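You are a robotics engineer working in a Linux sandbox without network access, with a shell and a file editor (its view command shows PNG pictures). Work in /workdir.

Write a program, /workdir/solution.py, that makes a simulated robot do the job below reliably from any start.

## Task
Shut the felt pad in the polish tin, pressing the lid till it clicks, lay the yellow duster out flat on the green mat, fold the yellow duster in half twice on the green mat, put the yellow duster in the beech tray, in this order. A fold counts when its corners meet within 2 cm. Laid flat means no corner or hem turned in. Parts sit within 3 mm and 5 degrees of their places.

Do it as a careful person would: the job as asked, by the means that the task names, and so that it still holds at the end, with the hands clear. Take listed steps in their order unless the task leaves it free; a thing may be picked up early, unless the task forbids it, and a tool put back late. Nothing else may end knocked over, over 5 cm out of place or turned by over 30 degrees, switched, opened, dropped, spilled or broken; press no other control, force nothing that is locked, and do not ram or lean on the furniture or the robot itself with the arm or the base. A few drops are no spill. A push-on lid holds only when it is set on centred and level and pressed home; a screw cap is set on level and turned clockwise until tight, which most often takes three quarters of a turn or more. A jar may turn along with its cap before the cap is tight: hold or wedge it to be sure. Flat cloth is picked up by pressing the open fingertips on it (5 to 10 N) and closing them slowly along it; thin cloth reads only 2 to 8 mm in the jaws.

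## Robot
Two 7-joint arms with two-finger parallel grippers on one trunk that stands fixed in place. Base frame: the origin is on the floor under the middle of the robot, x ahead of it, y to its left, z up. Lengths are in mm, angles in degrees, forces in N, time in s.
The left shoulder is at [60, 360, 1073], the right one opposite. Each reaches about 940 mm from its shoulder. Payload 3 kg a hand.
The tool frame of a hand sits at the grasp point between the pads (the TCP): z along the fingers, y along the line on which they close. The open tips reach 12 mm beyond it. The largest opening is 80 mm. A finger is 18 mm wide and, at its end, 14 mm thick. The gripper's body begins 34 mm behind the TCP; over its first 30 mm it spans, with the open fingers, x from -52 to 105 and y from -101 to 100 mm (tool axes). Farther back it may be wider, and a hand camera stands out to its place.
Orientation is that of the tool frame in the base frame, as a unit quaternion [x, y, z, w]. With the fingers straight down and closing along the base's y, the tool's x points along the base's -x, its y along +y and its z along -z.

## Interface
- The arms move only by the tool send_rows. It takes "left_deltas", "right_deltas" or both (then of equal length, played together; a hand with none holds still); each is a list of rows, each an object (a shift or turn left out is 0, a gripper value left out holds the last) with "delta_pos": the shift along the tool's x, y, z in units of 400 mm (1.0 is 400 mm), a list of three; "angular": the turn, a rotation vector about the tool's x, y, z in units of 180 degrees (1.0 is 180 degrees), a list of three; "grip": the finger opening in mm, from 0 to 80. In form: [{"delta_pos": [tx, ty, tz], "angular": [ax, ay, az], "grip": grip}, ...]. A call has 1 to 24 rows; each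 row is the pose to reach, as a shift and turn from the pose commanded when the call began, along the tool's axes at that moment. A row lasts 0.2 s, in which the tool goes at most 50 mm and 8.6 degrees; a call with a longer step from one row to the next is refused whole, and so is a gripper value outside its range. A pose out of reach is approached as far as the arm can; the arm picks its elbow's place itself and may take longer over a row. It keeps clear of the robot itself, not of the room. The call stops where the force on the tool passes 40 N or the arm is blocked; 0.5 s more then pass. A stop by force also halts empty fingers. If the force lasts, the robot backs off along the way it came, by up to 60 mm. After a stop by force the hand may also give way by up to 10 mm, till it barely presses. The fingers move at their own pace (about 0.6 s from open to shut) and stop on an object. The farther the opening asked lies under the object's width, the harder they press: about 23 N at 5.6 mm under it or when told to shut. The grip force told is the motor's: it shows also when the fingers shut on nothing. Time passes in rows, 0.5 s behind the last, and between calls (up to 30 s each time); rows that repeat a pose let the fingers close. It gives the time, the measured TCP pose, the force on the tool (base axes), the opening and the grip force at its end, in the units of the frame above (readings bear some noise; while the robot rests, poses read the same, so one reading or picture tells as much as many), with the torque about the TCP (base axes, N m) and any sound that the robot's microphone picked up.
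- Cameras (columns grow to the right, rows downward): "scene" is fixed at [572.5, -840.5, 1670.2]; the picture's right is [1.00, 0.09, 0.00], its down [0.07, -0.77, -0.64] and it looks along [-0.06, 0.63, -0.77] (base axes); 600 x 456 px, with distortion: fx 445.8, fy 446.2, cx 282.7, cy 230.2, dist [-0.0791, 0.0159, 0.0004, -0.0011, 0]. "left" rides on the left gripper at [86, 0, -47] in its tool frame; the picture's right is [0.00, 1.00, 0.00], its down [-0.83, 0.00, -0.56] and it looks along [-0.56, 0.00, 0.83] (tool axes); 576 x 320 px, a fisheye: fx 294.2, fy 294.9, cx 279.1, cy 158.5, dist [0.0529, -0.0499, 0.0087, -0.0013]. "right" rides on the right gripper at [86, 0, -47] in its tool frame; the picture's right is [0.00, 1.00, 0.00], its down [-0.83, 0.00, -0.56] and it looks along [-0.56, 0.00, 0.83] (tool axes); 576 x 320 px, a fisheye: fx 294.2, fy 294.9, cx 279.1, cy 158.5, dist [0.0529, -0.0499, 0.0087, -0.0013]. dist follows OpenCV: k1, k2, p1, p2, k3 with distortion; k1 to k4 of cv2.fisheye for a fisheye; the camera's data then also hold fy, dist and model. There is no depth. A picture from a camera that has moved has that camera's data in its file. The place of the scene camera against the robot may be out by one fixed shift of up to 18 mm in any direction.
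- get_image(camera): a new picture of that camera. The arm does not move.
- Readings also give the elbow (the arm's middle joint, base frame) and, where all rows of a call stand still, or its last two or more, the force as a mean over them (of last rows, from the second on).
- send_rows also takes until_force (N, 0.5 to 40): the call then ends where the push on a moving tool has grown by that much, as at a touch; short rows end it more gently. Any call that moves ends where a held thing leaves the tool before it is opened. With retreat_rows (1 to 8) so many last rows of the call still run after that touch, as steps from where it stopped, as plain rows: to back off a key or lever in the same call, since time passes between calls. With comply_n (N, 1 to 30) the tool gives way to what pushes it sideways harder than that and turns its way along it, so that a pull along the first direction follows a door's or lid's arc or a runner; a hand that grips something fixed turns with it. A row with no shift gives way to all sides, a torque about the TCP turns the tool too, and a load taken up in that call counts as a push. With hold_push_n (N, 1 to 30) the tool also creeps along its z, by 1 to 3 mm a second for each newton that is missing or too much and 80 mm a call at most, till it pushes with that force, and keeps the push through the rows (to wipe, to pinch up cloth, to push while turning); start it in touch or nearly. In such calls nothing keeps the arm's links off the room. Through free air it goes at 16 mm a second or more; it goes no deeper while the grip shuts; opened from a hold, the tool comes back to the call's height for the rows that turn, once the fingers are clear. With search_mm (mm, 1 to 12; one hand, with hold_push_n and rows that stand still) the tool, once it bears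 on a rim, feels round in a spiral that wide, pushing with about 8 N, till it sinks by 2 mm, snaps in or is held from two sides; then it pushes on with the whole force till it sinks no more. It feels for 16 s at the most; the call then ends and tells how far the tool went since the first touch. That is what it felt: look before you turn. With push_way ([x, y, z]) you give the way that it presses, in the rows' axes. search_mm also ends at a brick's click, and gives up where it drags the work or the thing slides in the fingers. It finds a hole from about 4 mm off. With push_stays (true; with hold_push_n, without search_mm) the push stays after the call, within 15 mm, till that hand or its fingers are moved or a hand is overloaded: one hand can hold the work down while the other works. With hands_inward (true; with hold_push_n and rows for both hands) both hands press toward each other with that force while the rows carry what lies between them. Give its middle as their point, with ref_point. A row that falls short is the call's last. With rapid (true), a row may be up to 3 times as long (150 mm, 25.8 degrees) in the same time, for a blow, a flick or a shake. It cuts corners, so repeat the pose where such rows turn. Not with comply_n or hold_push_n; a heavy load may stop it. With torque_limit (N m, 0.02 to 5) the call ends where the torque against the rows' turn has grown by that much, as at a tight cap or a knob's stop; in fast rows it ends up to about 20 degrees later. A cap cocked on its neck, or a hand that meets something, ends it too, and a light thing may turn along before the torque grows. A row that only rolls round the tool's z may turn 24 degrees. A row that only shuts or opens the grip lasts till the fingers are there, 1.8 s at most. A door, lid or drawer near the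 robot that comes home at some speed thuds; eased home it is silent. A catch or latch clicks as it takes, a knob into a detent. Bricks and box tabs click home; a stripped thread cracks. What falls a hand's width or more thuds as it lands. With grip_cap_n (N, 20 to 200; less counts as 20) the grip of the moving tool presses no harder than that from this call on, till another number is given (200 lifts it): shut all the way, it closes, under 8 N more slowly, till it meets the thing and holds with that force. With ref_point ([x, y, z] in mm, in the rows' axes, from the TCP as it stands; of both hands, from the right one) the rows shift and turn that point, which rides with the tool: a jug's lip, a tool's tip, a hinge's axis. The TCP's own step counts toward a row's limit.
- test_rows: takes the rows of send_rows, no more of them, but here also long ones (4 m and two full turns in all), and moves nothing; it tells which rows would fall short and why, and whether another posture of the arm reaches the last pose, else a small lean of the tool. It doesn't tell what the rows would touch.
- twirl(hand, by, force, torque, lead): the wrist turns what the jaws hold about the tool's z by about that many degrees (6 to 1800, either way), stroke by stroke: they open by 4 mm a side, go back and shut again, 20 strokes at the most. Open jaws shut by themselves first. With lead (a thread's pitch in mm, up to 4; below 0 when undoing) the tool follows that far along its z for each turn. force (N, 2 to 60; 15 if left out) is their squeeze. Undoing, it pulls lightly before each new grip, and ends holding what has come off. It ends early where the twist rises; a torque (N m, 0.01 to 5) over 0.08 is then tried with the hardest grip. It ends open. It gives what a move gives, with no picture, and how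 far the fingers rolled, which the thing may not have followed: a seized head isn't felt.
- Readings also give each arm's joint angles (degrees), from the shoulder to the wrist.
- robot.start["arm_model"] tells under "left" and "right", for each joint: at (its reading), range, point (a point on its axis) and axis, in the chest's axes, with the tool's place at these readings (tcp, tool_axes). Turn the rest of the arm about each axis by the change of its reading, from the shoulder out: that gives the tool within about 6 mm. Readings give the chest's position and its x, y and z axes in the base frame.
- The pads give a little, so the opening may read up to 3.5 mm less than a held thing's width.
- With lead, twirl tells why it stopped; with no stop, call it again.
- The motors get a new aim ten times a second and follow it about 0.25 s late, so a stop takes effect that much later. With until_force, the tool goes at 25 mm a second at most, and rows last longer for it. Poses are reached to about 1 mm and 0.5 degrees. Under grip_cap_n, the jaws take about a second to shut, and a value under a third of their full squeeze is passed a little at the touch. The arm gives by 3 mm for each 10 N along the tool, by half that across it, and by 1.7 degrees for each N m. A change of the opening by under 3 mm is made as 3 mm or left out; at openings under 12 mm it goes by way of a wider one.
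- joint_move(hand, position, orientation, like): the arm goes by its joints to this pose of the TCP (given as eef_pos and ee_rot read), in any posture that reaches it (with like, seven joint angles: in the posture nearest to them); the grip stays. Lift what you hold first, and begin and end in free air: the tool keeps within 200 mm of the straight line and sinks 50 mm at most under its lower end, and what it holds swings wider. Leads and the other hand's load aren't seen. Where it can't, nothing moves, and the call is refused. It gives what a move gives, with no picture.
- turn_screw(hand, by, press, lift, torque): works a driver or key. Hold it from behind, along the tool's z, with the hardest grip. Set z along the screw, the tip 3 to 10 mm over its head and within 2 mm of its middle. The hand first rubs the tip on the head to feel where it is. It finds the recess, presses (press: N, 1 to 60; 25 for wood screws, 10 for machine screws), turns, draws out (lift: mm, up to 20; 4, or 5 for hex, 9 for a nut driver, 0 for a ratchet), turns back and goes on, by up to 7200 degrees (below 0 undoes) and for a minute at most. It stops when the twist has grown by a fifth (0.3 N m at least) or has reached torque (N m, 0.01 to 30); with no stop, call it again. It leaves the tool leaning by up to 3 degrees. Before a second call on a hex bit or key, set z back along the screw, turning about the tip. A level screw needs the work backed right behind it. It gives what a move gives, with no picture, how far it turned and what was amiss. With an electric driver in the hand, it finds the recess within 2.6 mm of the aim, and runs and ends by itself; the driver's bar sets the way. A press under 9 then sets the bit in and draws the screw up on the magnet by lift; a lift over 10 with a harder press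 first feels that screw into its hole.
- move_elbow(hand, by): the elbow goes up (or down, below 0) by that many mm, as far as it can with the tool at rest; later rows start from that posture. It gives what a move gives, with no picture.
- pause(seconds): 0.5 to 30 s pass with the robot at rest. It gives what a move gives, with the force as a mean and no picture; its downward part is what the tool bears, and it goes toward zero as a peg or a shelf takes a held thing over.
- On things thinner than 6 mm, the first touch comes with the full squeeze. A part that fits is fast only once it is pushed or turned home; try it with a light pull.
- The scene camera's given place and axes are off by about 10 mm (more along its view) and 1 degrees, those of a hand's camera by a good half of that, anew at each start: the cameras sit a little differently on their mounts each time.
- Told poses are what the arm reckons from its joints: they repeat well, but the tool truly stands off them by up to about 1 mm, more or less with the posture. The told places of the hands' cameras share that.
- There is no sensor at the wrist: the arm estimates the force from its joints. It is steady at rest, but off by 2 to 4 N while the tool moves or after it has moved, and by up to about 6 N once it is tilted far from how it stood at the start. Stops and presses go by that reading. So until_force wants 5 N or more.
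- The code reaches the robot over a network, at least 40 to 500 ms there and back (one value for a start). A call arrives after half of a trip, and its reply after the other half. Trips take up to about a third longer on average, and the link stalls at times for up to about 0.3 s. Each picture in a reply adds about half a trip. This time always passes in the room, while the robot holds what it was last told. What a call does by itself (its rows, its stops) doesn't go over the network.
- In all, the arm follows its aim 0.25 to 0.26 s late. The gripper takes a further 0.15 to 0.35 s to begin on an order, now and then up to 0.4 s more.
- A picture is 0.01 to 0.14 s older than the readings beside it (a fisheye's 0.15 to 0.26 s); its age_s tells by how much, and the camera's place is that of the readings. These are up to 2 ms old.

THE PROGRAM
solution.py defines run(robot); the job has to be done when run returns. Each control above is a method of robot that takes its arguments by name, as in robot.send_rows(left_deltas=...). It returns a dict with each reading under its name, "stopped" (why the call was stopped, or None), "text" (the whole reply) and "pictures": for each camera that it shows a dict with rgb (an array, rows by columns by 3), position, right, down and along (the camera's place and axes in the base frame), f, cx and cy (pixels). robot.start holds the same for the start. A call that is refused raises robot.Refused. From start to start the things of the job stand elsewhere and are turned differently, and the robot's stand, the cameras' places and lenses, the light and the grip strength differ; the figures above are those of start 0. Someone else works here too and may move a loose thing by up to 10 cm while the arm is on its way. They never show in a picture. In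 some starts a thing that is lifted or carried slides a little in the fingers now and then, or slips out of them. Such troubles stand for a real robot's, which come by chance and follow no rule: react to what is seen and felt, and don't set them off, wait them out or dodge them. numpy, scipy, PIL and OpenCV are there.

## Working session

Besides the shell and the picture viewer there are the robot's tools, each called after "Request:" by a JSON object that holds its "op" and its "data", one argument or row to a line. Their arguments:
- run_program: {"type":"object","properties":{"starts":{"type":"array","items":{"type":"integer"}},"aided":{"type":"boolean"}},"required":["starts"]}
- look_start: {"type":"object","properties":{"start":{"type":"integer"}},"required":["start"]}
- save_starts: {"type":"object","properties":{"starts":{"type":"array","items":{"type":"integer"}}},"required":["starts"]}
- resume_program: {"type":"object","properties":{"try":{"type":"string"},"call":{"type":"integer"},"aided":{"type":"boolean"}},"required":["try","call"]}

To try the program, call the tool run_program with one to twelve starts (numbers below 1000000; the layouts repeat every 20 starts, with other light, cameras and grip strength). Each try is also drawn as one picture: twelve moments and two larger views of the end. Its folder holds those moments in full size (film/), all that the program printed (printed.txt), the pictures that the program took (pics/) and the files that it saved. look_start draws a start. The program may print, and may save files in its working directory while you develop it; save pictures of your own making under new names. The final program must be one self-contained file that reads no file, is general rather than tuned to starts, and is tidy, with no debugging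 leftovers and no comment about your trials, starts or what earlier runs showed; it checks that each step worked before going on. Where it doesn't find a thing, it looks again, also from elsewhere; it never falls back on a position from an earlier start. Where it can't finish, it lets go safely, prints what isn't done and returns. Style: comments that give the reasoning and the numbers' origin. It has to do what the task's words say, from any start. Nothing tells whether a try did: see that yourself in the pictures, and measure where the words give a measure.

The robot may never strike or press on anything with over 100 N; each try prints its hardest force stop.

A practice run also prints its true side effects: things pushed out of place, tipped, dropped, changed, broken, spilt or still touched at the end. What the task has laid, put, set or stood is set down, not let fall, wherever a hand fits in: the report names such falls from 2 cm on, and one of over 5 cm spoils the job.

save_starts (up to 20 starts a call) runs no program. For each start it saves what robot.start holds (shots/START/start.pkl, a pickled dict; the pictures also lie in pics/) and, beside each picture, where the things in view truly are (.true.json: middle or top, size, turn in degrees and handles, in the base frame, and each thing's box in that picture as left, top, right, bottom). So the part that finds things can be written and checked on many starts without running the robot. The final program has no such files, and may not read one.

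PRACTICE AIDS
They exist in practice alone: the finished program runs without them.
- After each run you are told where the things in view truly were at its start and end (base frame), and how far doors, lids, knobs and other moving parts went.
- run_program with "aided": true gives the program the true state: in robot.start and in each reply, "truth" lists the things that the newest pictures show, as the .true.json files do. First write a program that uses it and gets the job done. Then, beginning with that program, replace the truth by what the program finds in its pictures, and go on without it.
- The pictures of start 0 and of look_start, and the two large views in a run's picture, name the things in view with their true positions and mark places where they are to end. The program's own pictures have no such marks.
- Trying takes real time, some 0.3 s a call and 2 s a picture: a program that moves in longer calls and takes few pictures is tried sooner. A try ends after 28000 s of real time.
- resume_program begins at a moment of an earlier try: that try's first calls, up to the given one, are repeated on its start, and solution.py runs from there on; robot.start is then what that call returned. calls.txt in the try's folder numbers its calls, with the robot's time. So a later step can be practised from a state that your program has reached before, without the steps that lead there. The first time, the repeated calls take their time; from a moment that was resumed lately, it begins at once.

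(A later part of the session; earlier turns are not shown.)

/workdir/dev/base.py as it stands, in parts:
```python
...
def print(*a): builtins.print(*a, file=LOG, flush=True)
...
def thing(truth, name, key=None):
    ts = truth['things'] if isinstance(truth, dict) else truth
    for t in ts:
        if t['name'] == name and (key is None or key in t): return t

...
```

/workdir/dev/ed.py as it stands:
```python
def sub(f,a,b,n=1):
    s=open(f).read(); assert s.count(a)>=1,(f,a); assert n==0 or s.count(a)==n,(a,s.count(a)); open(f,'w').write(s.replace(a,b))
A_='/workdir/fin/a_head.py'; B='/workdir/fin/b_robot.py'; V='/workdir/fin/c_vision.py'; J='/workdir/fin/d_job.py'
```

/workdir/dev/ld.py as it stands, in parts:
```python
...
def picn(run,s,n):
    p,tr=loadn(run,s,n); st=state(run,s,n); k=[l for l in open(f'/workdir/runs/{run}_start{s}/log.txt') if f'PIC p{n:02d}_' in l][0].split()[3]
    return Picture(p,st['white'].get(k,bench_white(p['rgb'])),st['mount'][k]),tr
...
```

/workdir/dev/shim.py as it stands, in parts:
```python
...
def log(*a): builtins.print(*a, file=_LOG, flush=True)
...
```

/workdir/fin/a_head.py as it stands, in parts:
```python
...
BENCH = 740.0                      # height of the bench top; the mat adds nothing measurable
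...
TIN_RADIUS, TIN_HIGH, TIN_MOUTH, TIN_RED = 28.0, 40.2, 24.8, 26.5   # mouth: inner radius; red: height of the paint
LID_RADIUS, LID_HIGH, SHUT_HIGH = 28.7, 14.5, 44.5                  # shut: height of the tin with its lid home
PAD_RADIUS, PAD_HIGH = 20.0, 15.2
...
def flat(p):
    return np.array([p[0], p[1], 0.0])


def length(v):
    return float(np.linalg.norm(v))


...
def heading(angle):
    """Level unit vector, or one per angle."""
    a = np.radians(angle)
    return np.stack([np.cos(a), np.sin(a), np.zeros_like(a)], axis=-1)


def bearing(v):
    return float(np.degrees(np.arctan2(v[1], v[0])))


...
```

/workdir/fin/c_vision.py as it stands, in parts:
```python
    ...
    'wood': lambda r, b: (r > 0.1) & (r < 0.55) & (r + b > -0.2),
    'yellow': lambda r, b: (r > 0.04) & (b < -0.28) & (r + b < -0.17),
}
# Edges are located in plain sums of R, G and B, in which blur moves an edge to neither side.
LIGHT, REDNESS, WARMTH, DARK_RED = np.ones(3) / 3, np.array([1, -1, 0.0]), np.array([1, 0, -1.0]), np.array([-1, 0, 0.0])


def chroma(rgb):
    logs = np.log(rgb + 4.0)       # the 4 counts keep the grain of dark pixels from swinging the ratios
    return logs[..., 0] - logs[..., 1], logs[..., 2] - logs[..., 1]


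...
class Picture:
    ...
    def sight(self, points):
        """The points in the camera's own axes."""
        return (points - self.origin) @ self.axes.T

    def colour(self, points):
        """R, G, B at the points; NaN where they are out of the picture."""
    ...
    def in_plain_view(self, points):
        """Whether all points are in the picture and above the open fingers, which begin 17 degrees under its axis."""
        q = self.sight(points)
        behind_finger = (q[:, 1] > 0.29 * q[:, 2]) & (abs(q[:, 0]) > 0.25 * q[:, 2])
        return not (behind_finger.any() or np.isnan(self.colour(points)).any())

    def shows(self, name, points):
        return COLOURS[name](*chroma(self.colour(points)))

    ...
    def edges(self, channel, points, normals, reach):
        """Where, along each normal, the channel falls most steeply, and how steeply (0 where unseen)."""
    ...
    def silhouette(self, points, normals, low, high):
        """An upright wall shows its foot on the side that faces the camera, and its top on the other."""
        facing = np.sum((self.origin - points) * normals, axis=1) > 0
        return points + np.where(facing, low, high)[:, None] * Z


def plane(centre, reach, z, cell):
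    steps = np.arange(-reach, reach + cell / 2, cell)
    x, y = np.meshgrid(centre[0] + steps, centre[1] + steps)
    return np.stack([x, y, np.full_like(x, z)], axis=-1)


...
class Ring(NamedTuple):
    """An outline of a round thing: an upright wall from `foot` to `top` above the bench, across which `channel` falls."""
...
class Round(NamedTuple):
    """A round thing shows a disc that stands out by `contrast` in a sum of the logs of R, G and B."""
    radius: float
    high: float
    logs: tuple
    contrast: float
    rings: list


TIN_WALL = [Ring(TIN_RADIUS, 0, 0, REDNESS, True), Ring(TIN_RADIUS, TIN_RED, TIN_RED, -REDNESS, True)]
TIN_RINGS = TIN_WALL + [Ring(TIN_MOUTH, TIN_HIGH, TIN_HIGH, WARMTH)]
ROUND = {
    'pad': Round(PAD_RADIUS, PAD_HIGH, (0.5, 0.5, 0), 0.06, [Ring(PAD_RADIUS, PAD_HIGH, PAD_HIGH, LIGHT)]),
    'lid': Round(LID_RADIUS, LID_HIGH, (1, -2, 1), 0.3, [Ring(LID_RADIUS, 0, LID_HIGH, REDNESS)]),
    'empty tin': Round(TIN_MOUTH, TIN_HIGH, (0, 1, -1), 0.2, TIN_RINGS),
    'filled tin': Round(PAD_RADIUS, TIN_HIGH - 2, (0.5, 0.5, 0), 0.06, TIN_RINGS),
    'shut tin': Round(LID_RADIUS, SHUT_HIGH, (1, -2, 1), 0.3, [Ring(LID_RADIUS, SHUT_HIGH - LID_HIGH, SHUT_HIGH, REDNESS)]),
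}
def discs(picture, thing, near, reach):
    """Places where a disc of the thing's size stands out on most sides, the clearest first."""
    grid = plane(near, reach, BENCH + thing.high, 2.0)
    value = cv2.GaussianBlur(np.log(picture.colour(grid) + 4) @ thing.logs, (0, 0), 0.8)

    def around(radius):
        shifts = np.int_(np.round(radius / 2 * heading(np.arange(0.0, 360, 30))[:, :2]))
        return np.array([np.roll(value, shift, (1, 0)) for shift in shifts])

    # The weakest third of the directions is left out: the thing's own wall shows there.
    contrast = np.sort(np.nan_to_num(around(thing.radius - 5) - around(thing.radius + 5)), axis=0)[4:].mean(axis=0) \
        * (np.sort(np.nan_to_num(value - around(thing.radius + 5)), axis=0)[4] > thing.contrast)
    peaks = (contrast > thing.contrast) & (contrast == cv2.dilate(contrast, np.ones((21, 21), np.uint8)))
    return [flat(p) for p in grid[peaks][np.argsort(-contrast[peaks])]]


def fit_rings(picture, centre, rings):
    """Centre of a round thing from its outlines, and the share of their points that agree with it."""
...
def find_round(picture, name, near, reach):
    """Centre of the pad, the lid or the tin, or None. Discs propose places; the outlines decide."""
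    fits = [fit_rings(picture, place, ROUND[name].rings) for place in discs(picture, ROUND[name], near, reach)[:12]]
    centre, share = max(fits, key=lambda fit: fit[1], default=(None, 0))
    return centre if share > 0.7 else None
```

View /workdir/viz/a.png

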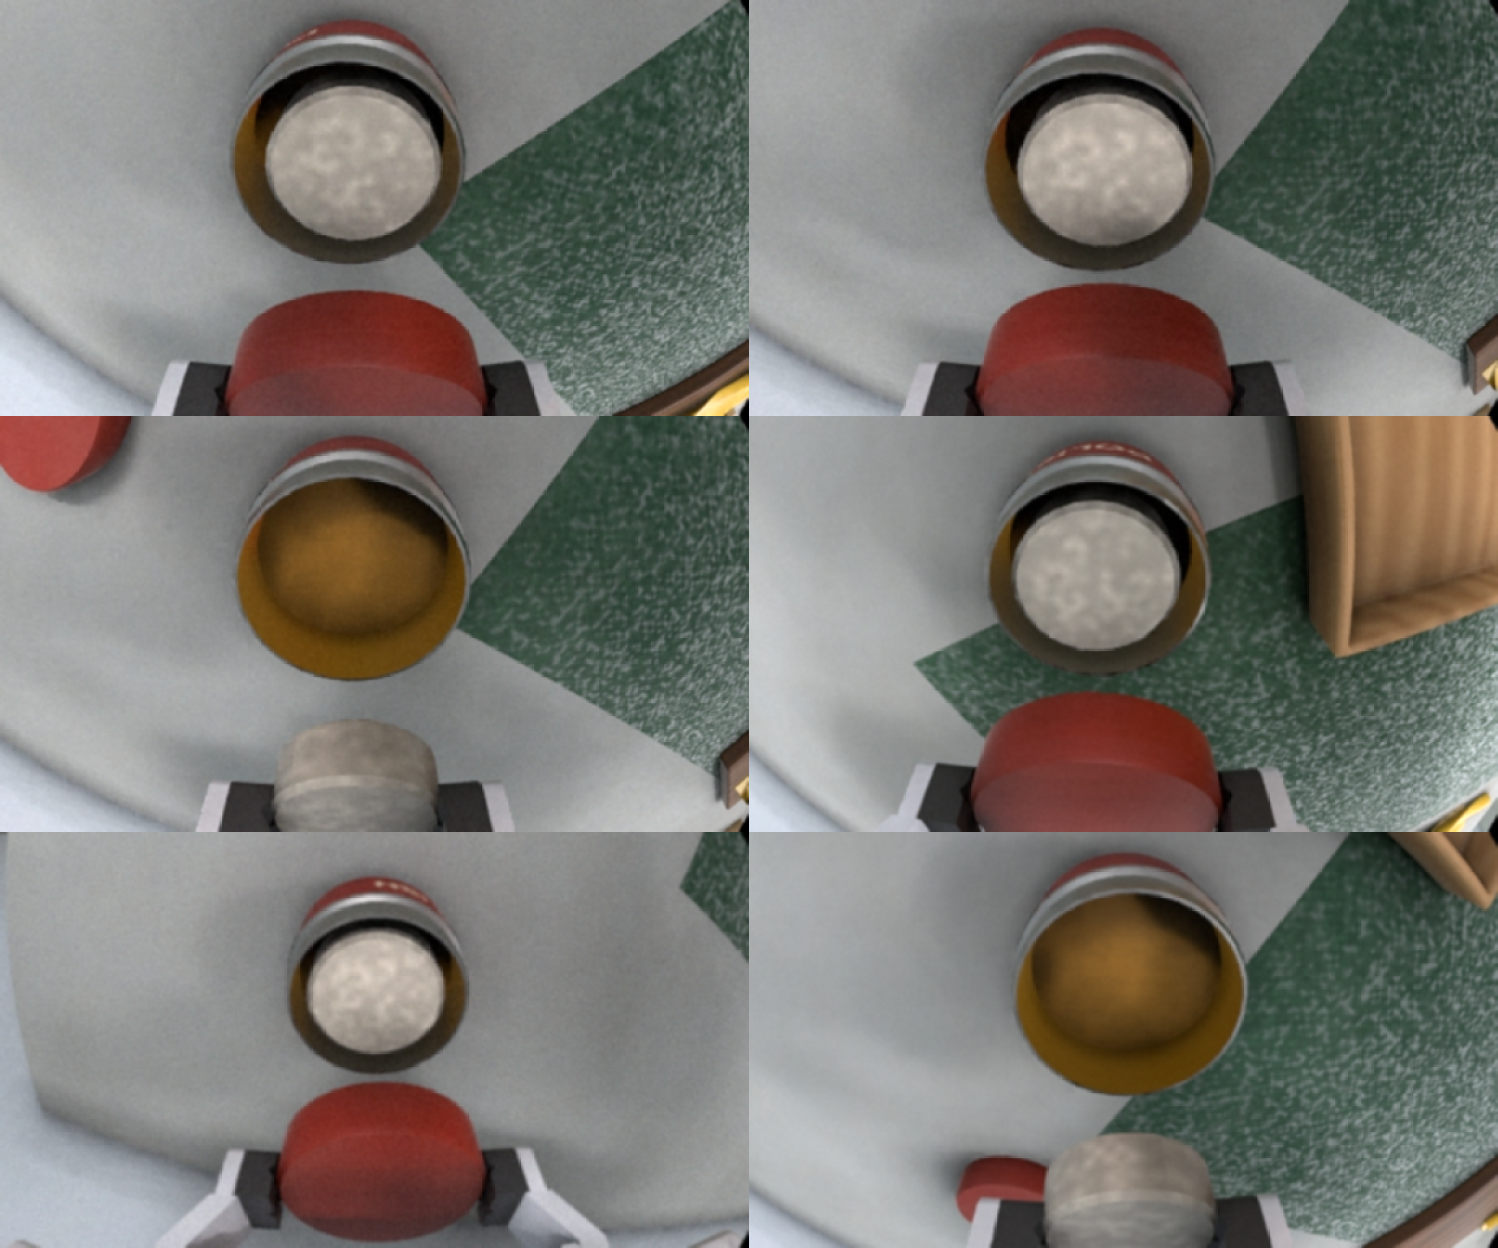

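```bash
cd /workdir && cat > dev/t7.py <<'E'
exec(open('/workdir/dev/ld.py').read())
import re
cases=[]
for run in ('036','035','032','025','022'):
  for d in sorted(glob.glob(f'/workdir/runs/{run}_start*')):
    s=int(d.split('start')[-1]); k=0
    if not glob.glob(d+'/s*.pk'): continue
    for f in sorted(glob.glob(d+'/p[0-9]*.pkl')):
        n=int(re.match(r'p(\d+)',f.split('/')[-1]).group(1)); tag=f.split('/')[-1][4:-4]
        if n>30 or not ('close_look' in tag or 'seek' in tag): continue
        try: pic,tr=picn(run,s,n)
        except Exception as e: continue
        if 'polish tin' not in tr: continue
        tin=np.array(tr['polish tin']['centre']); pad=tr.get('felt pad'); lid=tr.get('red tin lid')
        if lid and length(flat(lid['centre'])-flat(tin))<5: continue
        filled=pad is not None and length(flat(pad['centre'])-flat(tin))<6
        q=pic.sight(tin[None])[0]
        if 'seek' not in tag and np.hypot(q[0],q[1])/q[2]>0.55: continue
        if not pic.in_plain_view(np.array([tin+[a,b,c] for a in(-30,30) for b in (-30,30) for c in (20,)])): continue
        cases.append((run,s,n,'seek' in tag,filled,pic,flat(tin)))
print(len(cases))
for nm,ch in (('warm',WARMTH),('R-2B',np.array([1,0,-2.])/2),('R-1.5B',np.array([1,0,-1.5])/1.5),('R-3B',np.array([1,0,-3.])/3)):
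    rings=TIN_WALL+[Ring(TIN_MOUTH,TIN_HIGH,TIN_HIGH,ch)]
    res={}
    for run,s,n,far,filled,pic,tin in cases:
        th=ROUND['filled tin' if filled else 'empty tin']
        fits=[fit_rings(pic,p,rings) for p in discs(pic,th,tin,340 if far else 120)[:12]]
        good=[f for f in fits if length(f[0]-tin)<10]; bad=max([f[1] for f in fits if length(f[0]-tin)>=10],default=0)
        g=max(good,key=lambda f:f[1],default=(tin+99,0))
        res.setdefault((far,filled),[]).append((length(g[0]-tin),g[1],bad,run,s,n))
    for k,v in res.items():
        a=np.array([x[:3] for x in v]); print(nm,'far,filled',k,len(v),'err med %.1f max %.1f'%(np.median(a[:,0]),a[:,0].max()),'share',np.sort(a[:,1])[:4].round(2).tolist(),'bad',np.sort(a[:,2])[-3:].round(2).tolist(), [x[3:] for x in v if x[1]<.72][:5])
E
time python dev/t7.py
```

```text
70
warm far,filled (True, False) 36 err med 1.1 max 1.6 share [0.75, 0.76, 0.78, 0.88] bad [0.23, 0.3, 0.33] []
warm far,filled (False, False) 7 err med 0.7 max 2.2 share [0.9, 0.92, 0.92, 0.96] bad [0.0, 0.0, 0.0] []
warm far,filled (False, True) 17 err med 0.6 max 1.9 share [0.68, 0.73, 0.73, 0.74] bad [0.16, 0.18, 0.18] [('036', 3, 22)]
warm far,filled (True, True) 10 err med 1.3 max 1.7 share [0.65, 0.79, 0.8, 0.8] bad [0.23, 0.26, 0.29] [('036', 15, 23)]
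R-2B far,filled (True, False) 36 err med 1.2 max 1.8 share [0.77, 0.79, 0.79, 0.9] bad [0.25, 0.25, 0.26] []
R-2B far,filled (False, False) 7 err med 0.6 max 2.2 share [0.9, 0.96, 0.97, 1.0] bad [0.0, 0.0, 0.0] []
R-2B far,filled (False, True) 17 err med 0.6 max 1.9 share [0.72, 0.74, 0.78, 0.78] bad [0.24, 0.26, 0.27] [('036', 15, 25)]
R-2B far,filled (True, True) 10 err med 1.3 max 1.7 share [0.68, 0.82, 0.86, 0.88] bad [0.24, 0.26, 0.38] [('036', 15, 23)]
R-1.5B far,filled (True, False) 36 err med 1.2 max 1.6 share [0.77, 0.79, 0.79, 0.9] bad [0.3, 0.32, 0.32] []
R-1.5B far,filled (False, False) 7 err med 0.6 max 2.2 share [0.96, 0.99, 1.0, 1.0] bad [0.0, 0.0, 0.0] []
R-1.5B far,filled (False, True) 17 err med 0.6 max 1.9 share [0.75, 0.76, 0.8, 0.81] bad [0.2, 0.21, 0.23] []
R-1.5B far,filled (True, True) 10 err med 1.3 max 1.7 share [0.58, 0.83, 0.85, 0.87] bad [0.24, 0.25, 0.4] [('036', 15, 23)]
R-3B far,filled (True, False) 36 err med 1.2 max 1.9 share [0.77, 0.79, 0.8, 0.9] bad [0.24, 0.26, 0.27] []
R-3B far,filled (False, False) 7 err med 0.6 max 2.3 share [0.86, 0.89, 0.93, 0.98] bad [0.0, 0.0, 0.0] []
R-3B far,filled (False, True) 17 err med 0.6 max 1.9 share [0.72, 0.72, 0.76, 0.78] bad [0.25, 0.26, 0.28] [('036', 15, 25)]
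R-3B far,filled (True, True) 10 err med 1.3 max 1.7 share [0.67, 0.82, 0.86, 0.87] bad [0.27, 0.28, 0.38] [('036', 15, 23)]
real	0m15.569s
user	0m13.570s
sys	0m2.121s
```

```bash
cd /workdir && sed -i 's/q\[2\]>0.55: continue/q[2]>0.8: continue/; s/if not pic.in_plain_view/if "seek" in tag and not pic.in_plain_view/' dev/t7.py && python dev/t7.py | grep -v R-3B; cat > dev/t8.py <<'E'
src=open('/workdir/dev/t7.py').read().split("for nm,ch")[0]; exec(src)
ch=np.array([1,0,-1.5])/1.5
for run,s,n,far,filled,pic,tin in cases:
    if far or not filled or n>24 or run!='036': continue
    rings=TIN_WALL+[Ring(TIN_MOUTH,TIN_HIGH,TIN_HIGH,ch)]
    c,sh=fit_rings(pic,tin,rings)
    out=[]
    toward=flat(pic.origin-c); a0=bearing(toward)
    for ring in rings:
        A=np.array([-30,0,30.]) if ring.near_only else np.arange(0,360,45.)
        nn=heading(a0+A); pts=pic.silhouette(c+ring.radius*nn,nn,BENCH+ring.foot,BENCH+ring.top)
        o,st=pic.edges(ring.channel,pts,nn,3); out.append(o.round(1).tolist())
    print(s,n,(c-tin)[:2].round(1),round(sh,2),*out)
E
python dev/t8.py
```

```text
100
warm far,filled (True, False) 36 err med 1.1 max 1.6 share [0.75, 0.76, 0.78, 0.88] bad [0.23, 0.3, 0.33] []
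warm far,filled (False, False) 17 err med 1.1 max 171.5 share [0.0, 0.0, 0.44, 0.59] bad [0.0, 0.0, 0.0] [('036', 0, 17), ('036', 0, 19), ('036', 13, 18), ('036', 18, 17), ('036', 9, 17)]
warm far,filled (False, True) 37 err med 1.1 max 171.5 share [0.0, 0.0, 0.0, 0.08] bad [0.16, 0.18, 0.18] [('036', 0, 23), ('036', 1, 21), ('036', 1, 22), ('036', 1, 24), ('036', 1, 26)]
warm far,filled (True, True) 10 err med 1.3 max 1.7 share [0.65, 0.79, 0.8, 0.8] bad [0.23, 0.26, 0.29] [('036', 15, 23)]
R-2B far,filled (True, False) 36 err med 1.2 max 1.8 share [0.77, 0.79, 0.79, 0.9] bad [0.25, 0.25, 0.26] []
R-2B far,filled (False, False) 17 err med 1.2 max 171.5 share [0.0, 0.0, 0.48, 0.61] bad [0.0, 0.0, 0.0] [('036', 0, 17), ('036', 0, 19), ('036', 13, 18), ('036', 18, 17), ('036', 9, 17)]
R-2B far,filled (False, True) 37 err med 1.0 max 171.5 share [0.0, 0.0, 0.0, 0.12] bad [0.26, 0.27, 0.3] [('036', 0, 23), ('036', 1, 21), ('036', 1, 26), ('036', 15, 25), ('036', 16, 23)]
R-2B far,filled (True, True) 10 err med 1.3 max 1.7 share [0.68, 0.82, 0.86, 0.88] bad [0.24, 0.26, 0.38] [('036', 15, 23)]
R-1.5B far,filled (True, False) 36 err med 1.2 max 1.6 share [0.77, 0.79, 0.79, 0.9] bad [0.3, 0.32, 0.32] []
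R-1.5B far,filled (False, False) 17 err med 1.1 max 171.5 share [0.0, 0.0, 0.49, 0.62] bad [0.0, 0.0, 0.0] [('036', 0, 17), ('036', 0, 19), ('036', 13, 18), ('036', 18, 17), ('036', 9, 17)]
R-1.5B far,filled (False, True) 37 err med 1.0 max 171.5 share [0.0, 0.0, 0.0, 0.12] bad [0.21, 0.23, 0.25] [('036', 0, 23), ('036', 1, 21), ('036', 1, 26), ('036', 16, 23), ('036', 8, 22)]
R-1.5B far,filled (True, True) 10 err med 1.3 max 1.7 share [0.58, 0.83, 0.85, 0.87] bad [0.24, 0.25, 0.4] [('036', 15, 23)]
100
0 22 [ 0.5 -0.6] 1.0 [0.2, -0.1, 0.1] [0.4, 0.6, 0.5] [-0.0, -0.1, 0.4, 1.2, 0.8, 0.5, 0.2, 0.0]
0 23 [ 0.  -0.2] 0.1 [-0.6, -3.3, 1.4] [1.9, 3.2, 3.2] [-3.3, 0.0, -3.0, -3.0, -3.0, -2.7, 0.3, -2.4]
0 24 [ 0.3 -0.5] 0.81 [0.2, -0.1, -0.0] [0.2, 0.4, 0.3] [-0.2, 0.0, 0.4, 1.3, 1.5, 1.2, 0.3, -0.1]
1 20 [-2.1  0.6] 0.96 [-0.0, -0.0, 0.1] [0.3, 0.3, 0.3] [-0.0, 0.0, 0.4, 1.0, 1.2, 0.6, 0.3, 0.1]
1 21 [-1.8  1.5] 0.75 [-1.1, -1.3, -1.0] [1.1, 1.0, 1.1] [-0.0, 0.1, 0.3, 3.1, -2.0, 0.7, 0.3, -0.1]
1 22 [-2.2 -0.1] 0.78 [0.0, -0.1, 0.3] [0.2, 0.2, 0.1] [-0.1, 0.0, 0.3, 1.5, 1.7, 1.5, 0.4, 0.0]
1 24 [-2.2  0.5] 0.77 [-0.0, -0.1, -0.0] [0.4, 0.2, 0.2] [-0.1, -0.0, 0.2, 1.2, 1.4, 1.2, 0.3, 0.1]
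12 20 [-1.3  0.4] 1.0 [0.3, 0.0, 0.3] [0.2, 0.3, 0.1] [-0.0, 0.0, 0.3, 0.7, 0.4, 0.2, 0.3, -0.0]
12 22 [-0.8 -0.4] 0.83 [0.5, -0.3, 0.4] [-3.1, 2.4, -3.1] [0.1, 0.1, 0.1, 0.5, 0.7, 0.1, 0.1, 0.1]
13 21 [-1.4 -0.2] 1.0 [0.1, 0.0, 0.2] [0.3, 0.4, 0.3] [-0.0, -0.0, 0.1, 0.6, 0.2, 0.2, 0.0, 0.0]
13 23 [-0.7 -0.5] 0.81 [-0.2, -0.9, -0.2] [0.3, 0.3, 0.5] [0.1, -0.0, 0.0, 0.2, -0.5, 0.2, 0.1, -0.0]
15 20 [-0.2  0.1] 0.98 [0.2, 0.0, 0.2] [0.2, 0.4, 0.1] [-0.1, 0.0, 0.4, 0.8, 0.8, 0.8, 0.3, 0.0]
15 22 [-0.2  0.1] 0.76 [0.1, -0.1, 0.1] [0.2, 0.3, 0.1] [-0.1, 0.0, 0.7, 1.4, 1.5, 1.1, 0.2, -0.0]
16 22 [-1.  0.] 0.95 [0.0, -0.1, 0.3] [0.3, 0.3, 0.2] [-0.1, 0.0, 0.4, 1.3, 0.7, 0.6, 0.4, 0.0]
16 23 [-0.8  2.4] 0.5 [-0.9, -1.1, -1.0] [1.6, 1.6, 1.3] [3.2, 1.7, 0.3, -2.0, -1.0, -0.1, 0.3, 0.1]
16 24 [-1.3  0.1] 0.82 [0.1, -0.1, 0.2] [0.2, 0.1, 0.1] [-0.1, -0.0, 0.4, 0.8, 1.6, 1.9, 0.4, -0.0]
17 20 [-0.4 -0.3] 1.0 [-3.2, -3.2, -1.6] [2.5, 0.5, -0.3] [0.1, 0.1, 0.0, 0.4, 0.1, 0.1, 0.1, 0.2]
17 22 [-0.2 -0.4] 0.86 [-2.6, -3.2, -1.6] [0.5, -0.7, -0.6] [0.1, 0.1, 0.0, 0.3, -2.7, 0.3, 0.1, 0.1]
18 20 [-0.1  0.3] 1.0 [-1.2, 1.1, 2.0] [-0.3, -0.0, 0.7] [0.1, 0.2, 0.1, 0.2, 0.5, 0.3, 0.2, 0.2]
18 22 [0.3 0.4] 0.84 [0.2, -0.1, 0.2] [-0.2, 0.3, -0.2] [-0.0, 0.1, 0.2, 0.5, 1.3, 1.1, 0.3, 0.1]
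2 20 [-1.4 -0.1] 0.98 [0.1, 0.0, 0.3] [-0.0, 0.3, 0.3] [-0.1, 0.1, 0.5, 0.9, 0.7, 0.7, 0.4, 0.1]
2 24 [-0.6 -0.8] 0.75 [-1.4, -2.9, -1.3] [0.2, 0.7, -0.7] [-0.1, 0.1, 0.3, 1.3, 2.7, 0.4, 0.2, 0.1]
3 20 [0.6 0.5] 1.0 [0.1, -0.1, 0.0] [0.2, 0.3, 0.3] [-0.0, -0.0, 0.2, 0.6, 0.4, 0.4, 0.2, -0.0]
3 22 [0.4 0.5] 0.85 [0.0, -0.1, -0.1] [0.2, 0.3, 0.2] [-0.2, -0.0, 0.3, 1.2, 1.2, 1.0, 0.2, -0.0]
3 24 [0.7 0.5] 0.85 [0.1, -0.1, -0.1] [0.3, 0.3, 0.2] [-0.2, -0.0, 0.3, 1.2, 1.3, 0.9, 0.2, -0.1]
8 21 [ 0.2 -1.9] 0.99 [-0.8, -1.4, -0.5] [0.5, 0.7, -3.1] [0.2, 0.1, 0.2, 0.4, 1.0, 0.1, 0.2, 0.2]
8 22 [ 0.1 -0.3] 0.59 [-0.9, -1.0, -0.9] [1.5, 1.4, 1.3] [-1.0, 0.0, -0.1, 0.5, 0.1, -3.2, -0.0, 0.0]
8 23 [ 0.1 -2.1] 0.76 [-0.1, -0.1, 0.0] [0.2, 0.1, 0.1] [-0.0, 0.0, 0.3, 1.2, 1.4, 1.2, 0.1, -0.0]
9 20 [-0.3  0. ] 1.0 [-1.0, -3.0, -2.0] [0.6, 0.2, -0.3] [0.0, 0.1, 0.0, 0.2, -0.0, 0.1, 0.1, 0.2]
9 22 [ 0.3 -0.3] 0.81 [0.6, 0.3, 0.7] [-0.1, 0.2, -0.1] [-0.1, -0.2, 0.2, 1.3, -2.6, 1.0, 0.1, -0.0]
```

```bash
cd /workdir && python - <<'E'
exec(open('/workdir/dev/ed.py').read())
sub(V,"LIGHT, REDNESS, WARMTH, DARK_RED = np.ones(3) / 3, np.array([1, -1, 0.0]), np.array([1, 0, -1.0]), np.array([-1, 0, 0.0])",
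"""LIGHT, REDNESS, WARMTH, DARK_RED = np.ones(3) / 3, np.array([1, -1, 0.0]), np.array([1, 0, -1.0]), np.array([-1, 0, 0.0])
NO_BLUE = np.array([2 / 3, 0, -1])           # high for both the amber and the black inside the tin, low for steel""")
sub(V,"Ring(TIN_MOUTH, TIN_HIGH, TIN_HIGH, WARMTH)","Ring(TIN_MOUTH, TIN_HIGH, TIN_HIGH, NO_BLUE)")
sub(V,"return centre if share > 0.7 else None","return centre if share > 0.55 else None      # chance edges agree in two fifths of the points at most")
E
cat > dev/t8.py <<'E'
exec(open('/workdir/dev/ld.py').read())
import re
# false-candidate shares for every kind of round thing
res={}
for run in ('036',):
  for d in sorted(glob.glob(f'/workdir/runs/{run}_start*')):
    s=int(d.split('start')[-1])
    for f in sorted(glob.glob(d+'/p[0-9]*.pkl')):
        n=int(re.match(r'p(\d+)',f.split('/')[-1]).group(1)); tag=f.split('/')[-1][4:-4]
        if n>26 or not ('close_look' in tag or 'seek' in tag): continue
        pic,tr=picn(run,s,n)
        P={k:flat(tr[v]['centre']) for k,v in (('tin','polish tin'),('pad','felt pad'),('lid','red tin lid')) if v in tr}
        if len(P)<3: continue
        filled=length(P['pad']-P['tin'])<6; shut=length(P['lid']-P['tin'])<6
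        for name in ROUND:
            key=name.split()[-1]
            exists={'pad':not filled,'lid':not shut,'empty tin':not filled,'filled tin':filled and not shut,'shut tin':shut}[name]
            fits=[fit_rings(pic,p,ROUND[name].rings) for p in discs(pic,ROUND[name],P[key],340 if 'seek' in tag else 120)[:12]]
            for c,sh in fits:
                near=min(P,key=lambda k:length(P[k]-c))
                if not(exists and length(c-P[key])<8) and sh>0.4: res.setdefault(name,[]).append((round(sh,2),s,n,near,int(length(P[near]-c)),'F' if filled else '','S' if shut else ''))
for k,v in res.items(): print(k,len(v),sorted(v,reverse=True)[:14])
E
python dev/t8.py; grep -n "bring_to_edge\|slide" runs/036_start15/log.txt | tail -32 | cut -c1-220
```

```text
pad 137 [(np.float64(1.0), 3, 23, 'pad', 18, 'F', ''), (np.float64(0.99), 16, 25, 'tin', 7, 'F', ''), (np.float64(0.94), 1, 25, 'tin', 11, 'F', ''), (np.float64(0.89), 1, 23, 'tin', 11, 'F', ''), (np.float64(0.86), 15, 24, 'pad', 8, 'F', ''), (np.float64(0.86), 15, 23, 'pad', 13, 'F', ''), (np.float64(0.74), 8, 14, 'tin', 7, '', ''), (np.float64(0.72), 8, 15, 'tin', 6, '', ''), (np.float64(0.69), 8, 16, 'tin', 7, '', ''), (np.float64(0.67), 2, 16, 'tin', 7, '', ''), (np.float64(0.62), 16, 16, 'tin', 9, '', ''), (np.float64(0.61), 13, 15, 'tin', 2, '', ''), (np.float64(0.61), 12, 14, 'tin', 5, '', ''), (np.float64(0.6), 16, 14, 'tin', 8, '', '')]
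shut tin 17 [(np.float64(0.61), 13, 16, 'lid', 22, '', ''), (np.float64(0.58), 12, 14, 'lid', 22, '', ''), (np.float64(0.57), 13, 17, 'lid', 22, '', ''), (np.float64(0.57), 8, 16, 'lid', 14, '', ''), (np.float64(0.57), 3, 14, 'lid', 17, '', ''), (np.float64(0.56), 12, 16, 'lid', 22, '', ''), (np.float64(0.56), 3, 15, 'lid', 17, '', ''), (np.float64(0.54), 9, 15, 'lid', 19, '', ''), (np.float64(0.53), 8, 14, 'lid', 14, '', ''), (np.float64(0.53), 0, 15, 'lid', 16, '', ''), (np.float64(0.51), 15, 14, 'lid', 22, '', ''), (np.float64(0.5), 17, 15, 'lid', 15, '', ''), (np.float64(0.5), 0, 16, 'lid', 16, '', ''), (np.float64(0.4), 16, 15, 'lid', 11, '', '')]
filled tin 24 [(np.float64(1.0), 17, 18, 'tin', 0, '', ''), (np.float64(1.0), 13, 19, 'tin', 1, '', ''), (np.float64(1.0), 9, 18, 'tin', 0, '', ''), (np.float64(1.0), 8, 19, 'tin', 2, '', ''), (np.float64(0.99), 16, 20, 'tin', 1, '', ''), (np.float64(0.99), 12, 18, 'tin', 1, '', ''), (np.float64(0.99), 0, 20, 'tin', 0, '', ''), (np.float64(0.97), 16, 14, 'tin', 1, '', ''), (np.float64(0.97), 3, 18, 'tin', 0, '', ''), (np.float64(0.96), 16, 15, 'tin', 0, '', ''), (np.float64(0.96), 15, 18, 'tin', 0, '', ''), (np.float64(0.96), 13, 15, 'tin', 1, '', ''), (np.float64(0.95), 16, 18, 'tin', 1, '', ''), (np.float64(0.95), 16, 16, 'tin', 1, '', '')]
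lid 5 [(np.float64(0.53), 17, 15, 'tin', 2, '', ''), (np.float64(0.51), 17, 16, 'tin', 2, '', ''), (np.float64(0.51), 17, 14, 'tin', 2, '', ''), (np.float64(0.5), 8, 22, 'tin', 1, 'F', ''), (np.float64(0.5), 1, 21, 'pad', 2, 'F', '')]
119:#153 t=209.9 slide/press n=10 {'hold_push_n': 5} l [476.4, -130.6, 755.4] F[0, 0, 5] o80.2   
120:#154 t=212.6 slide/press n=10 {'hold_push_n': 5} l [360.4, -130.1, 755.6] F[2, -2, 4] o80.2   
121:#155 t=213.6 fetch_duster/slide n=2  l [360.2, -129.2, 812.5] F[0, 0, -1] o80.2   
122:#156 t=214.5 fetch_duster/slide n=1  l [360.9, -129.6, 815.9] F[0, 0, 0] o80.2   
161:#199 t=287.1 slide/land n=9  l [489.1, -149.7, 785.2] F[0, 1, 1] o80.2   
162:#200 t=288.6 slide/land n=4  l [489.2, -150.3, 755.1] F[1, 0, -1] o80.2   
163:#201 t=290.0 slide/press n=4 {'hold_push_n': 5} l [488.8, -131.5, 753.5] F[2, -1, 6] o79.8   
164:#202 t=291.0 lay_flat/slide n=2  l [487.9, -129.8, 811.3] F[0, 0, 0] o80.2   
180:#220 t=329.0 slide/land n=15  l [476.0, -131.6, 786.0] F[0, 0, 0] o80.2   
181:#221 t=330.5 slide/land n=4  l [476.4, -130.9, 755.7] F[2, 0, -1] o80.2   
182:#222 t=334.1 slide/press n=15 {'hold_push_n': 5} l [397.2, -56.0, 754.8] F[0, 1, 9] o79.8   
183:#223 t=335.2 bring_to_edge/slide n=2  l [396.0, -55.3, 811.9] F[1, 2, -2] o80.2   
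184:#224 t=336.0 bring_to_edge/slide n=1  l [397.0, -56.0, 814.6] F[-1, -1, 0] o80.2   
187:#228 PIC p41_bring_to_edge-see_duster left ([[262, 26, 741], [260, 26, 742], [550, 14, 743], [546, 12, 741]], 0.51, 759.0)
188:#229 t=342.8 slide/land n=9  l [399.7, -56.0, 786.8] F[1, 0, 1] o80.2   
189:#230 t=344.3 slide/land n=4  l [397.8, -54.7, 755.1] F[2, -1, 0] o80.2   
190:#231 t=345.7 slide/press n=4 {'hold_push_n': 5} l [382.8, -55.8, 754.7] F[2, 1, 2] o79.8   
191:#232 t=346.8 bring_to_edge/slide n=2  l [381.5, -55.3, 812.5] F[2, -1, -2] o80.2   
194:#236 PIC p42_bring_to_edge-see_duster left ([[241, 20, 741], [239, 20, 742], [534, 16, 743], [530, 14, 741]], 0.52, 758.0)
195:#237 t=353.6 slide/land n=9  l [383.8, -57.0, 785.9] F[1, -1, 1] o80.2   
196:#238 t=354.8 slide/land n=3  l [385.4, -56.4, 756.5] F[1, 1, 0] o80.2   
197:#239 t=356.3 slide/press n=4 {'hold_push_n': 5} l [389.5, -56.0, 754.4] F[-1, 1, 6] o80.2   
198:#240 t=357.4 bring_to_edge/slide n=2  l [389.6, -55.4, 812.4] F[1, 0, -2] o80.2   
201:#244 PIC p43_bring_to_edge-see_duster left ([[240, 19, 741], [238, 19, 742], [537, 16, 743], [533, 15, 741]], 0.52, 757.0)
204:#248 PIC p44_slide_tray-see_tray right ([[240, 19, 741], [238, 19, 742], [537, 16, 743], [533, 15, 741]], 0.52, 757.0)
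205:#249 t=370.4 put_back/slide_tray n=10  r [455.5, -315.8, 785.2] F[-1, 0, 0] o25.8   
206:#250 t=371.2 put_back/slide_tray n=1  r [455.4, -314.2, 785.3] F[0, 0, -1] o25.8   
207:#251 t=373.1 put_back/slide_tray n=6 {'until_force': 10} r [455.8, -313.9, 762.8] F[-1, -1, 0] o25.8   
208:#252 t=374.4 put_back/slide_tray n=1 {'grip_cap_n': 40} r [455.9, -313.5, 762.9] F[-1, -1, -1] o6.1   
209:#253 t=376.3 put_back/slide_tray n=6  r [477.5, -200.1, 762.8] F[1, -2, 1] o6.1   
210:#254 t=377.5 slide_tray/release n=1 {'grip_cap_n': 40} r [477.6, -200.3, 762.8] F[0, -1, 0] o22.0   
215:#260 PIC p45_slide_tray-see_tray right ([[240, 19, 741], [238, 19, 742], [537, 16, 743], [533, 15, 741]], 0.52, 757.0)
```

```bash
cd /workdir && python - <<'E'
exec(open('/workdir/dev/ed.py').read())
sub(V,"""    'yellow': lambda r, b: (r > 0.04) & (b < -0.28) & (r + b < -0.17),
""","""    'yellow': lambda r, b: (r > 0.04) & (b < -0.28) & (r + b < -0.17),
    'pale': lambda r, b: (abs(r) < 0.22) & (abs(b) < 0.28),
    'red': lambda r, b: (r > 0.35) & (b > -0.4),
""")
sub(V,'''    """A round thing shows a disc that stands out by `contrast` in a sum of the logs of R, G and B."""
    radius: float
    high: float
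''','''    """A round thing shows a disc of its colour that stands out by `contrast` in a sum of the logs of R, G and B."""
    radius: float
    high: float
    colour: str
''')
sub(V,"Round(PAD_RADIUS, PAD_HIGH, (","Round(PAD_RADIUS, PAD_HIGH, 'pale', (")
sub(V,"Round(LID_RADIUS, LID_HIGH, (","Round(LID_RADIUS, LID_HIGH, 'red', (")
sub(V,"Round(TIN_MOUTH, TIN_HIGH, (","Round(TIN_MOUTH, TIN_HIGH, 'yellow', (")
sub(V,"Round(PAD_RADIUS, TIN_HIGH - 2, (","Round(PAD_RADIUS, TIN_HIGH - 2, 'pale', (")
sub(V,"Round(LID_RADIUS, SHUT_HIGH, (1, -2, 1), 0.3, [","Round(LID_RADIUS, SHUT_HIGH, 'red', (1, -2, 1), 0.3,\n                      [")
sub(V,"""    peaks = (contrast > thing.contrast) & (contrast == cv2.dilate(contrast, np.ones((21, 21), np.uint8)))
""","""    peaks = (contrast > thing.contrast) & (contrast == cv2.dilate(contrast, np.ones((21, 21), np.uint8)))
    peaks &= cv2.blur(np.float32(picture.shows(thing.colour, grid)), (9, 9)) > 0.6
""")
sub(V,"return centre if share > 0.55 else None      # chance edges agree in two fifths of the points at most",
"return centre if share > 0.62 else None      # a like thing of another height agrees in three fifths of the points at most")
E
cat >> dev/t8.py <<'E'
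print('--- true ones')
res={}
for run in ('036',):
  for d in sorted(glob.glob(f'/workdir/runs/{run}_start*')):
    s=int(d.split('start')[-1])
    for f in sorted(glob.glob(d+'/p[0-9]*.pkl')):
        n=int(re.match(r'p(\d+)',f.split('/')[-1]).group(1)); tag=f.split('/')[-1][4:-4]
        if n>26 or not ('close_look' in tag or 'seek' in tag): continue
        pic,tr=picn(run,s,n)
        P={k:np.array(tr[v]['centre']) for k,v in (('tin','polish tin'),('pad','felt pad'),('lid','red tin lid')) if v in tr}
        if len(P)<3: continue
        filled=length(flat(P['pad']-P['tin']))<6; shut=length(flat(P['lid']-P['tin']))<6
        for name in ROUND:
            key=name.split()[-1]
            exists={'pad':not filled and P['pad'][2]<755,'lid':not shut and P['lid'][2]<755,'empty tin':not filled,'filled tin':filled and not shut,'shut tin':shut}[name]
            if not exists: continue
            if 'seek' not in tag:
                tcp=pic.origin+np.array([0,0,0]); 
                q=pic.sight(P[key][None])[0]
                if abs(q[0])/q[2]>0.12 or abs(q[1])/q[2]>0.8: continue
            elif not pic.in_plain_view(np.array([P[key]+[a,b,0] for a in(-30,30) for b in (-30,30)])): continue
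            fits=[fit_rings(pic,p,ROUND[name].rings) for p in discs(pic,ROUND[name],flat(P[key]),340 if 'seek' in tag else 120)[:12]]
            sh=max([f[1] for f in fits if length(f[0]-flat(P[key]))<6],default=0)
            col=np.array(chroma(pic.colour(plane(P[key],8,BENCH+ROUND[name].high,2)))).mean((1,2)).round(2).tolist()
            res.setdefault((name,'seek' in tag),[]).append((round(float(sh),2),s,n,col))
for k,v in res.items(): print(k,len(v),sorted(v)[:5], 'col range',np.min([x[3] for x in v],0).tolist(),np.max([x[3] for x in v],0).tolist())
E
python dev/t8.py | sed 's/np.float64//g'
```

```text
pad 78 [((1.0), 3, 23, 'pad', 18, 'F', ''), ((0.99), 16, 25, 'tin', 7, 'F', ''), ((0.94), 1, 25, 'tin', 11, 'F', ''), ((0.89), 1, 23, 'tin', 11, 'F', ''), ((0.86), 15, 24, 'pad', 8, 'F', ''), ((0.86), 15, 23, 'pad', 13, 'F', ''), ((0.54), 13, 15, 'pad', 344, '', ''), ((0.54), 8, 17, 'pad', 101, '', ''), ((0.54), 2, 21, 'tin', 57, 'F', ''), ((0.53), 15, 23, 'pad', 293, 'F', ''), ((0.53), 15, 16, 'pad', 315, '', ''), ((0.53), 9, 23, 'pad', 97, 'F', 'S'), ((0.53), 2, 21, 'tin', 99, 'F', ''), ((0.51), 2, 22, 'tin', 57, 'F', '')]
shut tin 17 [((0.61), 13, 16, 'lid', 22, '', ''), ((0.58), 12, 14, 'lid', 22, '', ''), ((0.57), 13, 17, 'lid', 22, '', ''), ((0.57), 8, 16, 'lid', 14, '', ''), ((0.57), 3, 14, 'lid', 17, '', ''), ((0.56), 12, 16, 'lid', 22, '', ''), ((0.56), 3, 15, 'lid', 17, '', ''), ((0.54), 9, 15, 'lid', 19, '', ''), ((0.53), 8, 14, 'lid', 14, '', ''), ((0.53), 0, 15, 'lid', 16, '', ''), ((0.51), 15, 14, 'lid', 22, '', ''), ((0.5), 17, 15, 'lid', 15, '', ''), ((0.5), 0, 16, 'lid', 16, '', ''), ((0.4), 16, 15, 'lid', 11, '', '')]
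lid 1 [((0.5), 1, 21, 'pad', 2, 'F', '')]
--- true ones
('pad', True) 39 [(0.96, 17, 14, [0.03999999910593033, -0.05000000074505806]), (0.96, 17, 16, [0.03999999910593033, -0.05999999865889549]), (0.97, 3, 14, [0.03999999910593033, -0.05000000074505806]), (0.97, 3, 15, [0.03999999910593033, -0.05000000074505806]), (0.97, 17, 15, [0.03999999910593033, -0.05000000074505806])] col range [0.029999999329447746, -0.07000000029802322] [0.05000000074505806, -0.03999999910593033]
('lid', True) 39 [(0.86, 9, 14, [0.800000011920929, -0.10000000149011612]), (0.89, 17, 15, [0.7699999809265137, -0.10000000149011612]), (0.92, 8, 16, [0.800000011920929, -0.10999999940395355]), (0.92, 9, 16, [0.800000011920929, -0.10000000149011612]), (0.92, 15, 14, [0.8199999928474426, -0.11999999731779099])] col range [0.7699999809265137, -0.12999999523162842] [0.8199999928474426, -0.09000000357627869]
('empty tin', True) 36 [(0.0, 13, 15, [0.25999999046325684, -0.3700000047683716]), (0.77, 12, 16, [0.3199999928474426, -0.6200000047683716]), (0.79, 12, 14, [0.3100000023841858, -0.6100000143051147]), (0.79, 12, 15, [0.3100000023841858, -0.6299999952316284]), (0.9, 8, 15, [0.33000001311302185, -0.6899999976158142])] col range [0.25999999046325684, -0.8600000143051147] [0.36000001430511475, -0.3700000047683716]
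('pad', False) 12 [(0.86, 18, 17, [0.009999999776482582, -0.05000000074505806]), (0.99, 8, 18, [0.03999999910593033, -0.07000000029802322]), (1.0, 0, 19, [0.03999999910593033, -0.05999999865889549]), (1.0, 1, 17, [0.03999999910593033, -0.05999999865889549]), (1.0, 2, 17, [0.03999999910593033, -0.05000000074505806])] col range [0.009999999776482582, -0.07000000029802322] [0.05000000074505806, -0.05000000074505806]
('empty tin', False) 14 [(0.0, 13, 18, [nan, nan]), (0.67, 18, 17, [nan, nan]), (0.92, 1, 18, [0.3499999940395355, -0.8500000238418579]), (0.93, 2, 18, [0.3199999928474426, -0.800000011920929]), (0.96, 3, 18, [0.3400000035762787, -0.7699999809265137])] col range [nan, nan] [nan, nan]
('filled tin', False) 29 [(0.72, 1, 26, [0.05999999865889549, -0.05999999865889549]), (0.75, 2, 24, [0.029999999329447746, -0.05000000074505806]), (0.76, 8, 23, [0.03999999910593033, -0.07000000029802322]), (0.76, 15, 22, [0.05999999865889549, -0.07000000029802322]), (0.76, 15, 25, [0.05000000074505806, -0.07000000029802322])] col range [-0.0, -0.07000000029802322] [0.05999999865889549, -0.05000000074505806]
('lid', False) 13 [(1.0, 0, 23, [0.8399999737739563, -0.12999999523162842]), (1.0, 1, 21, [0.8399999737739563, -0.11999999731779099]), (1.0, 2, 21, [0.6800000071525574, -0.07000000029802322]), (1.0, 2, 23, [0.75, -0.09000000357627869]), (1.0, 3, 21, [0.8500000238418579, -0.12999999523162842])] col range [0.6800000071525574, -0.15000000596046448] [0.8600000143051147, -0.07000000029802322]
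('shut tin', False) 10 [(0.78, 3, 25, [0.8500000238418579, -0.14000000059604645]), (0.79, 0, 25, [0.8500000238418579, -0.14000000059604645]), (0.85, 8, 24, [0.75, -0.10000000149011612]), (0.93, 9, 23, [0.7599999904632568, -0.09000000357627869]), (0.93, 15, 26, [0.7599999904632568, -0.09000000357627869])] col range [0.699999988079071, -0.14000000059604645] [0.8500000238418579, -0.07999999821186066]
('filled tin', True) 6 [(0.58, 15, 23, [0.05000000074505806, -0.05000000074505806]), (0.83, 3, 23, [0.03999999910593033, -0.05999999865889549]), (0.87, 1, 25, [0.05000000074505806, -0.05999999865889549]), (0.88, 1, 23, [0.05000000074505806, -0.05999999865889549]), (0.92, 15, 24, [0.05000000074505806, -0.05000000074505806])] col range [0.03999999910593033, -0.05999999865889549] [0.05000000074505806, -0.05000000074505806]
```

```bash
cd /workdir && cat > dev/q.py <<'E'
"""python dev/q.py RUN : corners after fold 2 and later, relative to the base corners' mean"""
import sys,glob,re,os,numpy as np
for run in sys.argv[1:]:
  for d in sorted(glob.glob(f'/workdir/runs/{run}_start*'),key=lambda d:int(d.split('start')[-1])):
    L=open(d+'/log.txt').read().split('\n') if os.path.exists(d+'/log.txt') else []
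    last=None
    for l in L:
        if 'VARIANT' in l: print('   ',l)
        m=re.match(r'#(\d+) PIC (p\d+)_(\S+) \w+ \((\[\[.*\]\]), ([\d.]+), ([\d.]+)\)',l)
        if m and 'see_duster' in m.group(3):
            c=np.array(eval(m.group(4)),float); t=m.group(3).split('-')[0]; o=float(m.group(5))
            if t=='bring_to_edge' and o>.42: last=c
            if t in('see_packet','put_in_tray') or (t=='bring_to_edge' and o<=.42):
                if last is not None: print(d.split('start')[-1].ljust(4),'pre ',np.int_(last[:,:2]).tolist()); last=None
                print(d.split('start')[-1].ljust(4),m.group(2),t[:6],np.int_(np.round(c[:,:2]-c[2:,:2].mean(0))).tolist(),'Q%.0f'%max(np.linalg.norm((c[i]-c[j])[:2]) for i in range(4) for j in range(i)),'z',np.int_(c[:,2]-740).tolist(),'top',float(m.group(6))-740)
E
python dev/q.py 036 035
```

```text
    VARIANT (35, 0)
0    pre  [[300, 72], [293, 72], [602, 69], [599, 67]]
0    p39 see_pa [[-10, -8], [6, -10], [-2, 6], [2, -6]] Q17 z [9, 8, 1, 1] top 28.0
    VARIANT (35, -5)
2    pre  [[299, 70], [290, 70], [599, 75], [603, 67]]
2    p45 see_pa [[-16, 6], [2, 3], [-3, 6], [3, -6]] Q22 z [9, 3, 1, 1] top 26.0
    VARIANT (35, 0)
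9    pre  [[341, 14], [344, 16], [649, 14], [647, 8]]
9    p39 see_pa [[5, -4], [7, -3], [0, 4], [0, -4]] Q10 z [5, 3, 3, 1] top 26.0
    VARIANT (25, -5)
12   pre  [[340, 72], [343, 77], [650, 72], [644, 65]]
12   p39 see_pa [[3, -10], [7, -8], [1, 6], [-1, -6]] Q16 z [8, 4, 2, 1] top 23.0
    VARIANT 0
17   pre  [[342, 123], [342, 124], [650, 119], [646, 116]]
17   p39 see_pa [[6, -10], [11, -10], [1, 3], [-1, -3]] Q16 z [8, 4, 3, 1] top 23.0
17   p41 bring_ [[6, -11], [11, -10], [1, 3], [-1, -3]] Q16 z [7, 4, 3, 1] top 24.0
17   p42 bring_ [[6, -11], [12, -10], [0, 3], [0, -3]] Q17 z [7, 4, 3, 1] top 24.0
17   p43 see_pa [[2, 37], [10, 42], [-12, 23], [12, -23]] Q65 z [10, 8, 7, 7] top 46.0
    VARIANT (35, 0)
18   pre  [[342, 70], [342, 75], [650, 73], [648, 71]]
18   p40 see_pa [[2, -12], [8, -9], [1, 1], [-1, -1]] Q13 z [8, 6, 3, 1] top 21.0
4    pre  [[650, -120], [648, -125], [340, -129], [344, -124]]
4    p39 see_pa [[4, -2], [4, -8], [4, -2], [-4, 2]] Q14 z [1, 2, 7, 7] top 32.0
4    p41 bring_ [[4, -3], [2, -9], [4, -3], [-4, 3]] Q14 z [1, 2, 6, 7] top 32.0
4    p42 bring_ [[4, -3], [2, -9], [4, -3], [-4, 3]] Q14 z [1, 2, 6, 7] top 32.0
4    p43 put_in [[4, -3], [2, -9], [5, -3], [-5, 3]] Q14 z [1, 2, 5, 7] top 32.0
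4    p44 bring_ [[4, -2], [3, -8], [5, -2], [-5, 2]] Q14 z [1, 2, 5, 7] top 32.0
4    p45 bring_ [[4, -2], [3, -8], [5, -3], [-5, 3]] Q14 z [1, 2, 5, 7] top 32.0
4    p46 put_in [[4, -3], [3, -8], [5, -3], [-5, 3]] Q14 z [1, 2, 5, 7] top 32.0
4    p47 bring_ [[5, -2], [3, -8], [5, -2], [-5, 2]] Q14 z [1, 2, 5, 7] top 32.0
4    p48 bring_ [[4, -2], [2, -8], [5, -2], [-5, 2]] Q13 z [1, 2, 5, 7] top 31.0
4    p49 put_in [[4, -2], [3, -8], [5, -3], [-5, 3]] Q14 z [1, 2, 5, 7] top 31.0
10   pre  [[553, -61], [550, -66], [242, -82], [247, -80]]
10   p41 see_pa [[8, -4], [4, -10], [6, 0], [-6, 0]] Q16 z [1, 3, 5, 7] top 34.0
10   p43 bring_ [[8, -4], [5, -10], [7, 0], [-7, 0]] Q16 z [1, 3, 5, 6] top 35.0
10   p44 put_in [[8, -4], [4, -10], [6, 0], [-6, 0]] Q16 z [1, 3, 4, 6] top 35.0
10   p45 bring_ [[8, -4], [4, -10], [6, 0], [-6, 0]] Q16 z [1, 3, 5, 6] top 35.0
10   p46 bring_ [[8, -4], [4, -10], [6, 0], [-6, 0]] Q16 z [1, 3, 5, 6] top 35.0
10   p47 put_in [[8, -4], [4, -10], [6, 0], [-6, 0]] Q16 z [1, 3, 4, 6] top 35.0
10   p48 bring_ [[8, -4], [5, -10], [7, 0], [-7, 0]] Q16 z [1, 3, 5, 6] top 30.0
10   p49 bring_ [[9, -4], [5, -10], [7, 0], [-7, 0]] Q17 z [1, 3, 4, 6] top 29.0
10   p50 put_in [[8, -5], [4, -10], [6, -1], [-6, 1]] Q16 z [1, 3, 4, 6] top 29.0
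```

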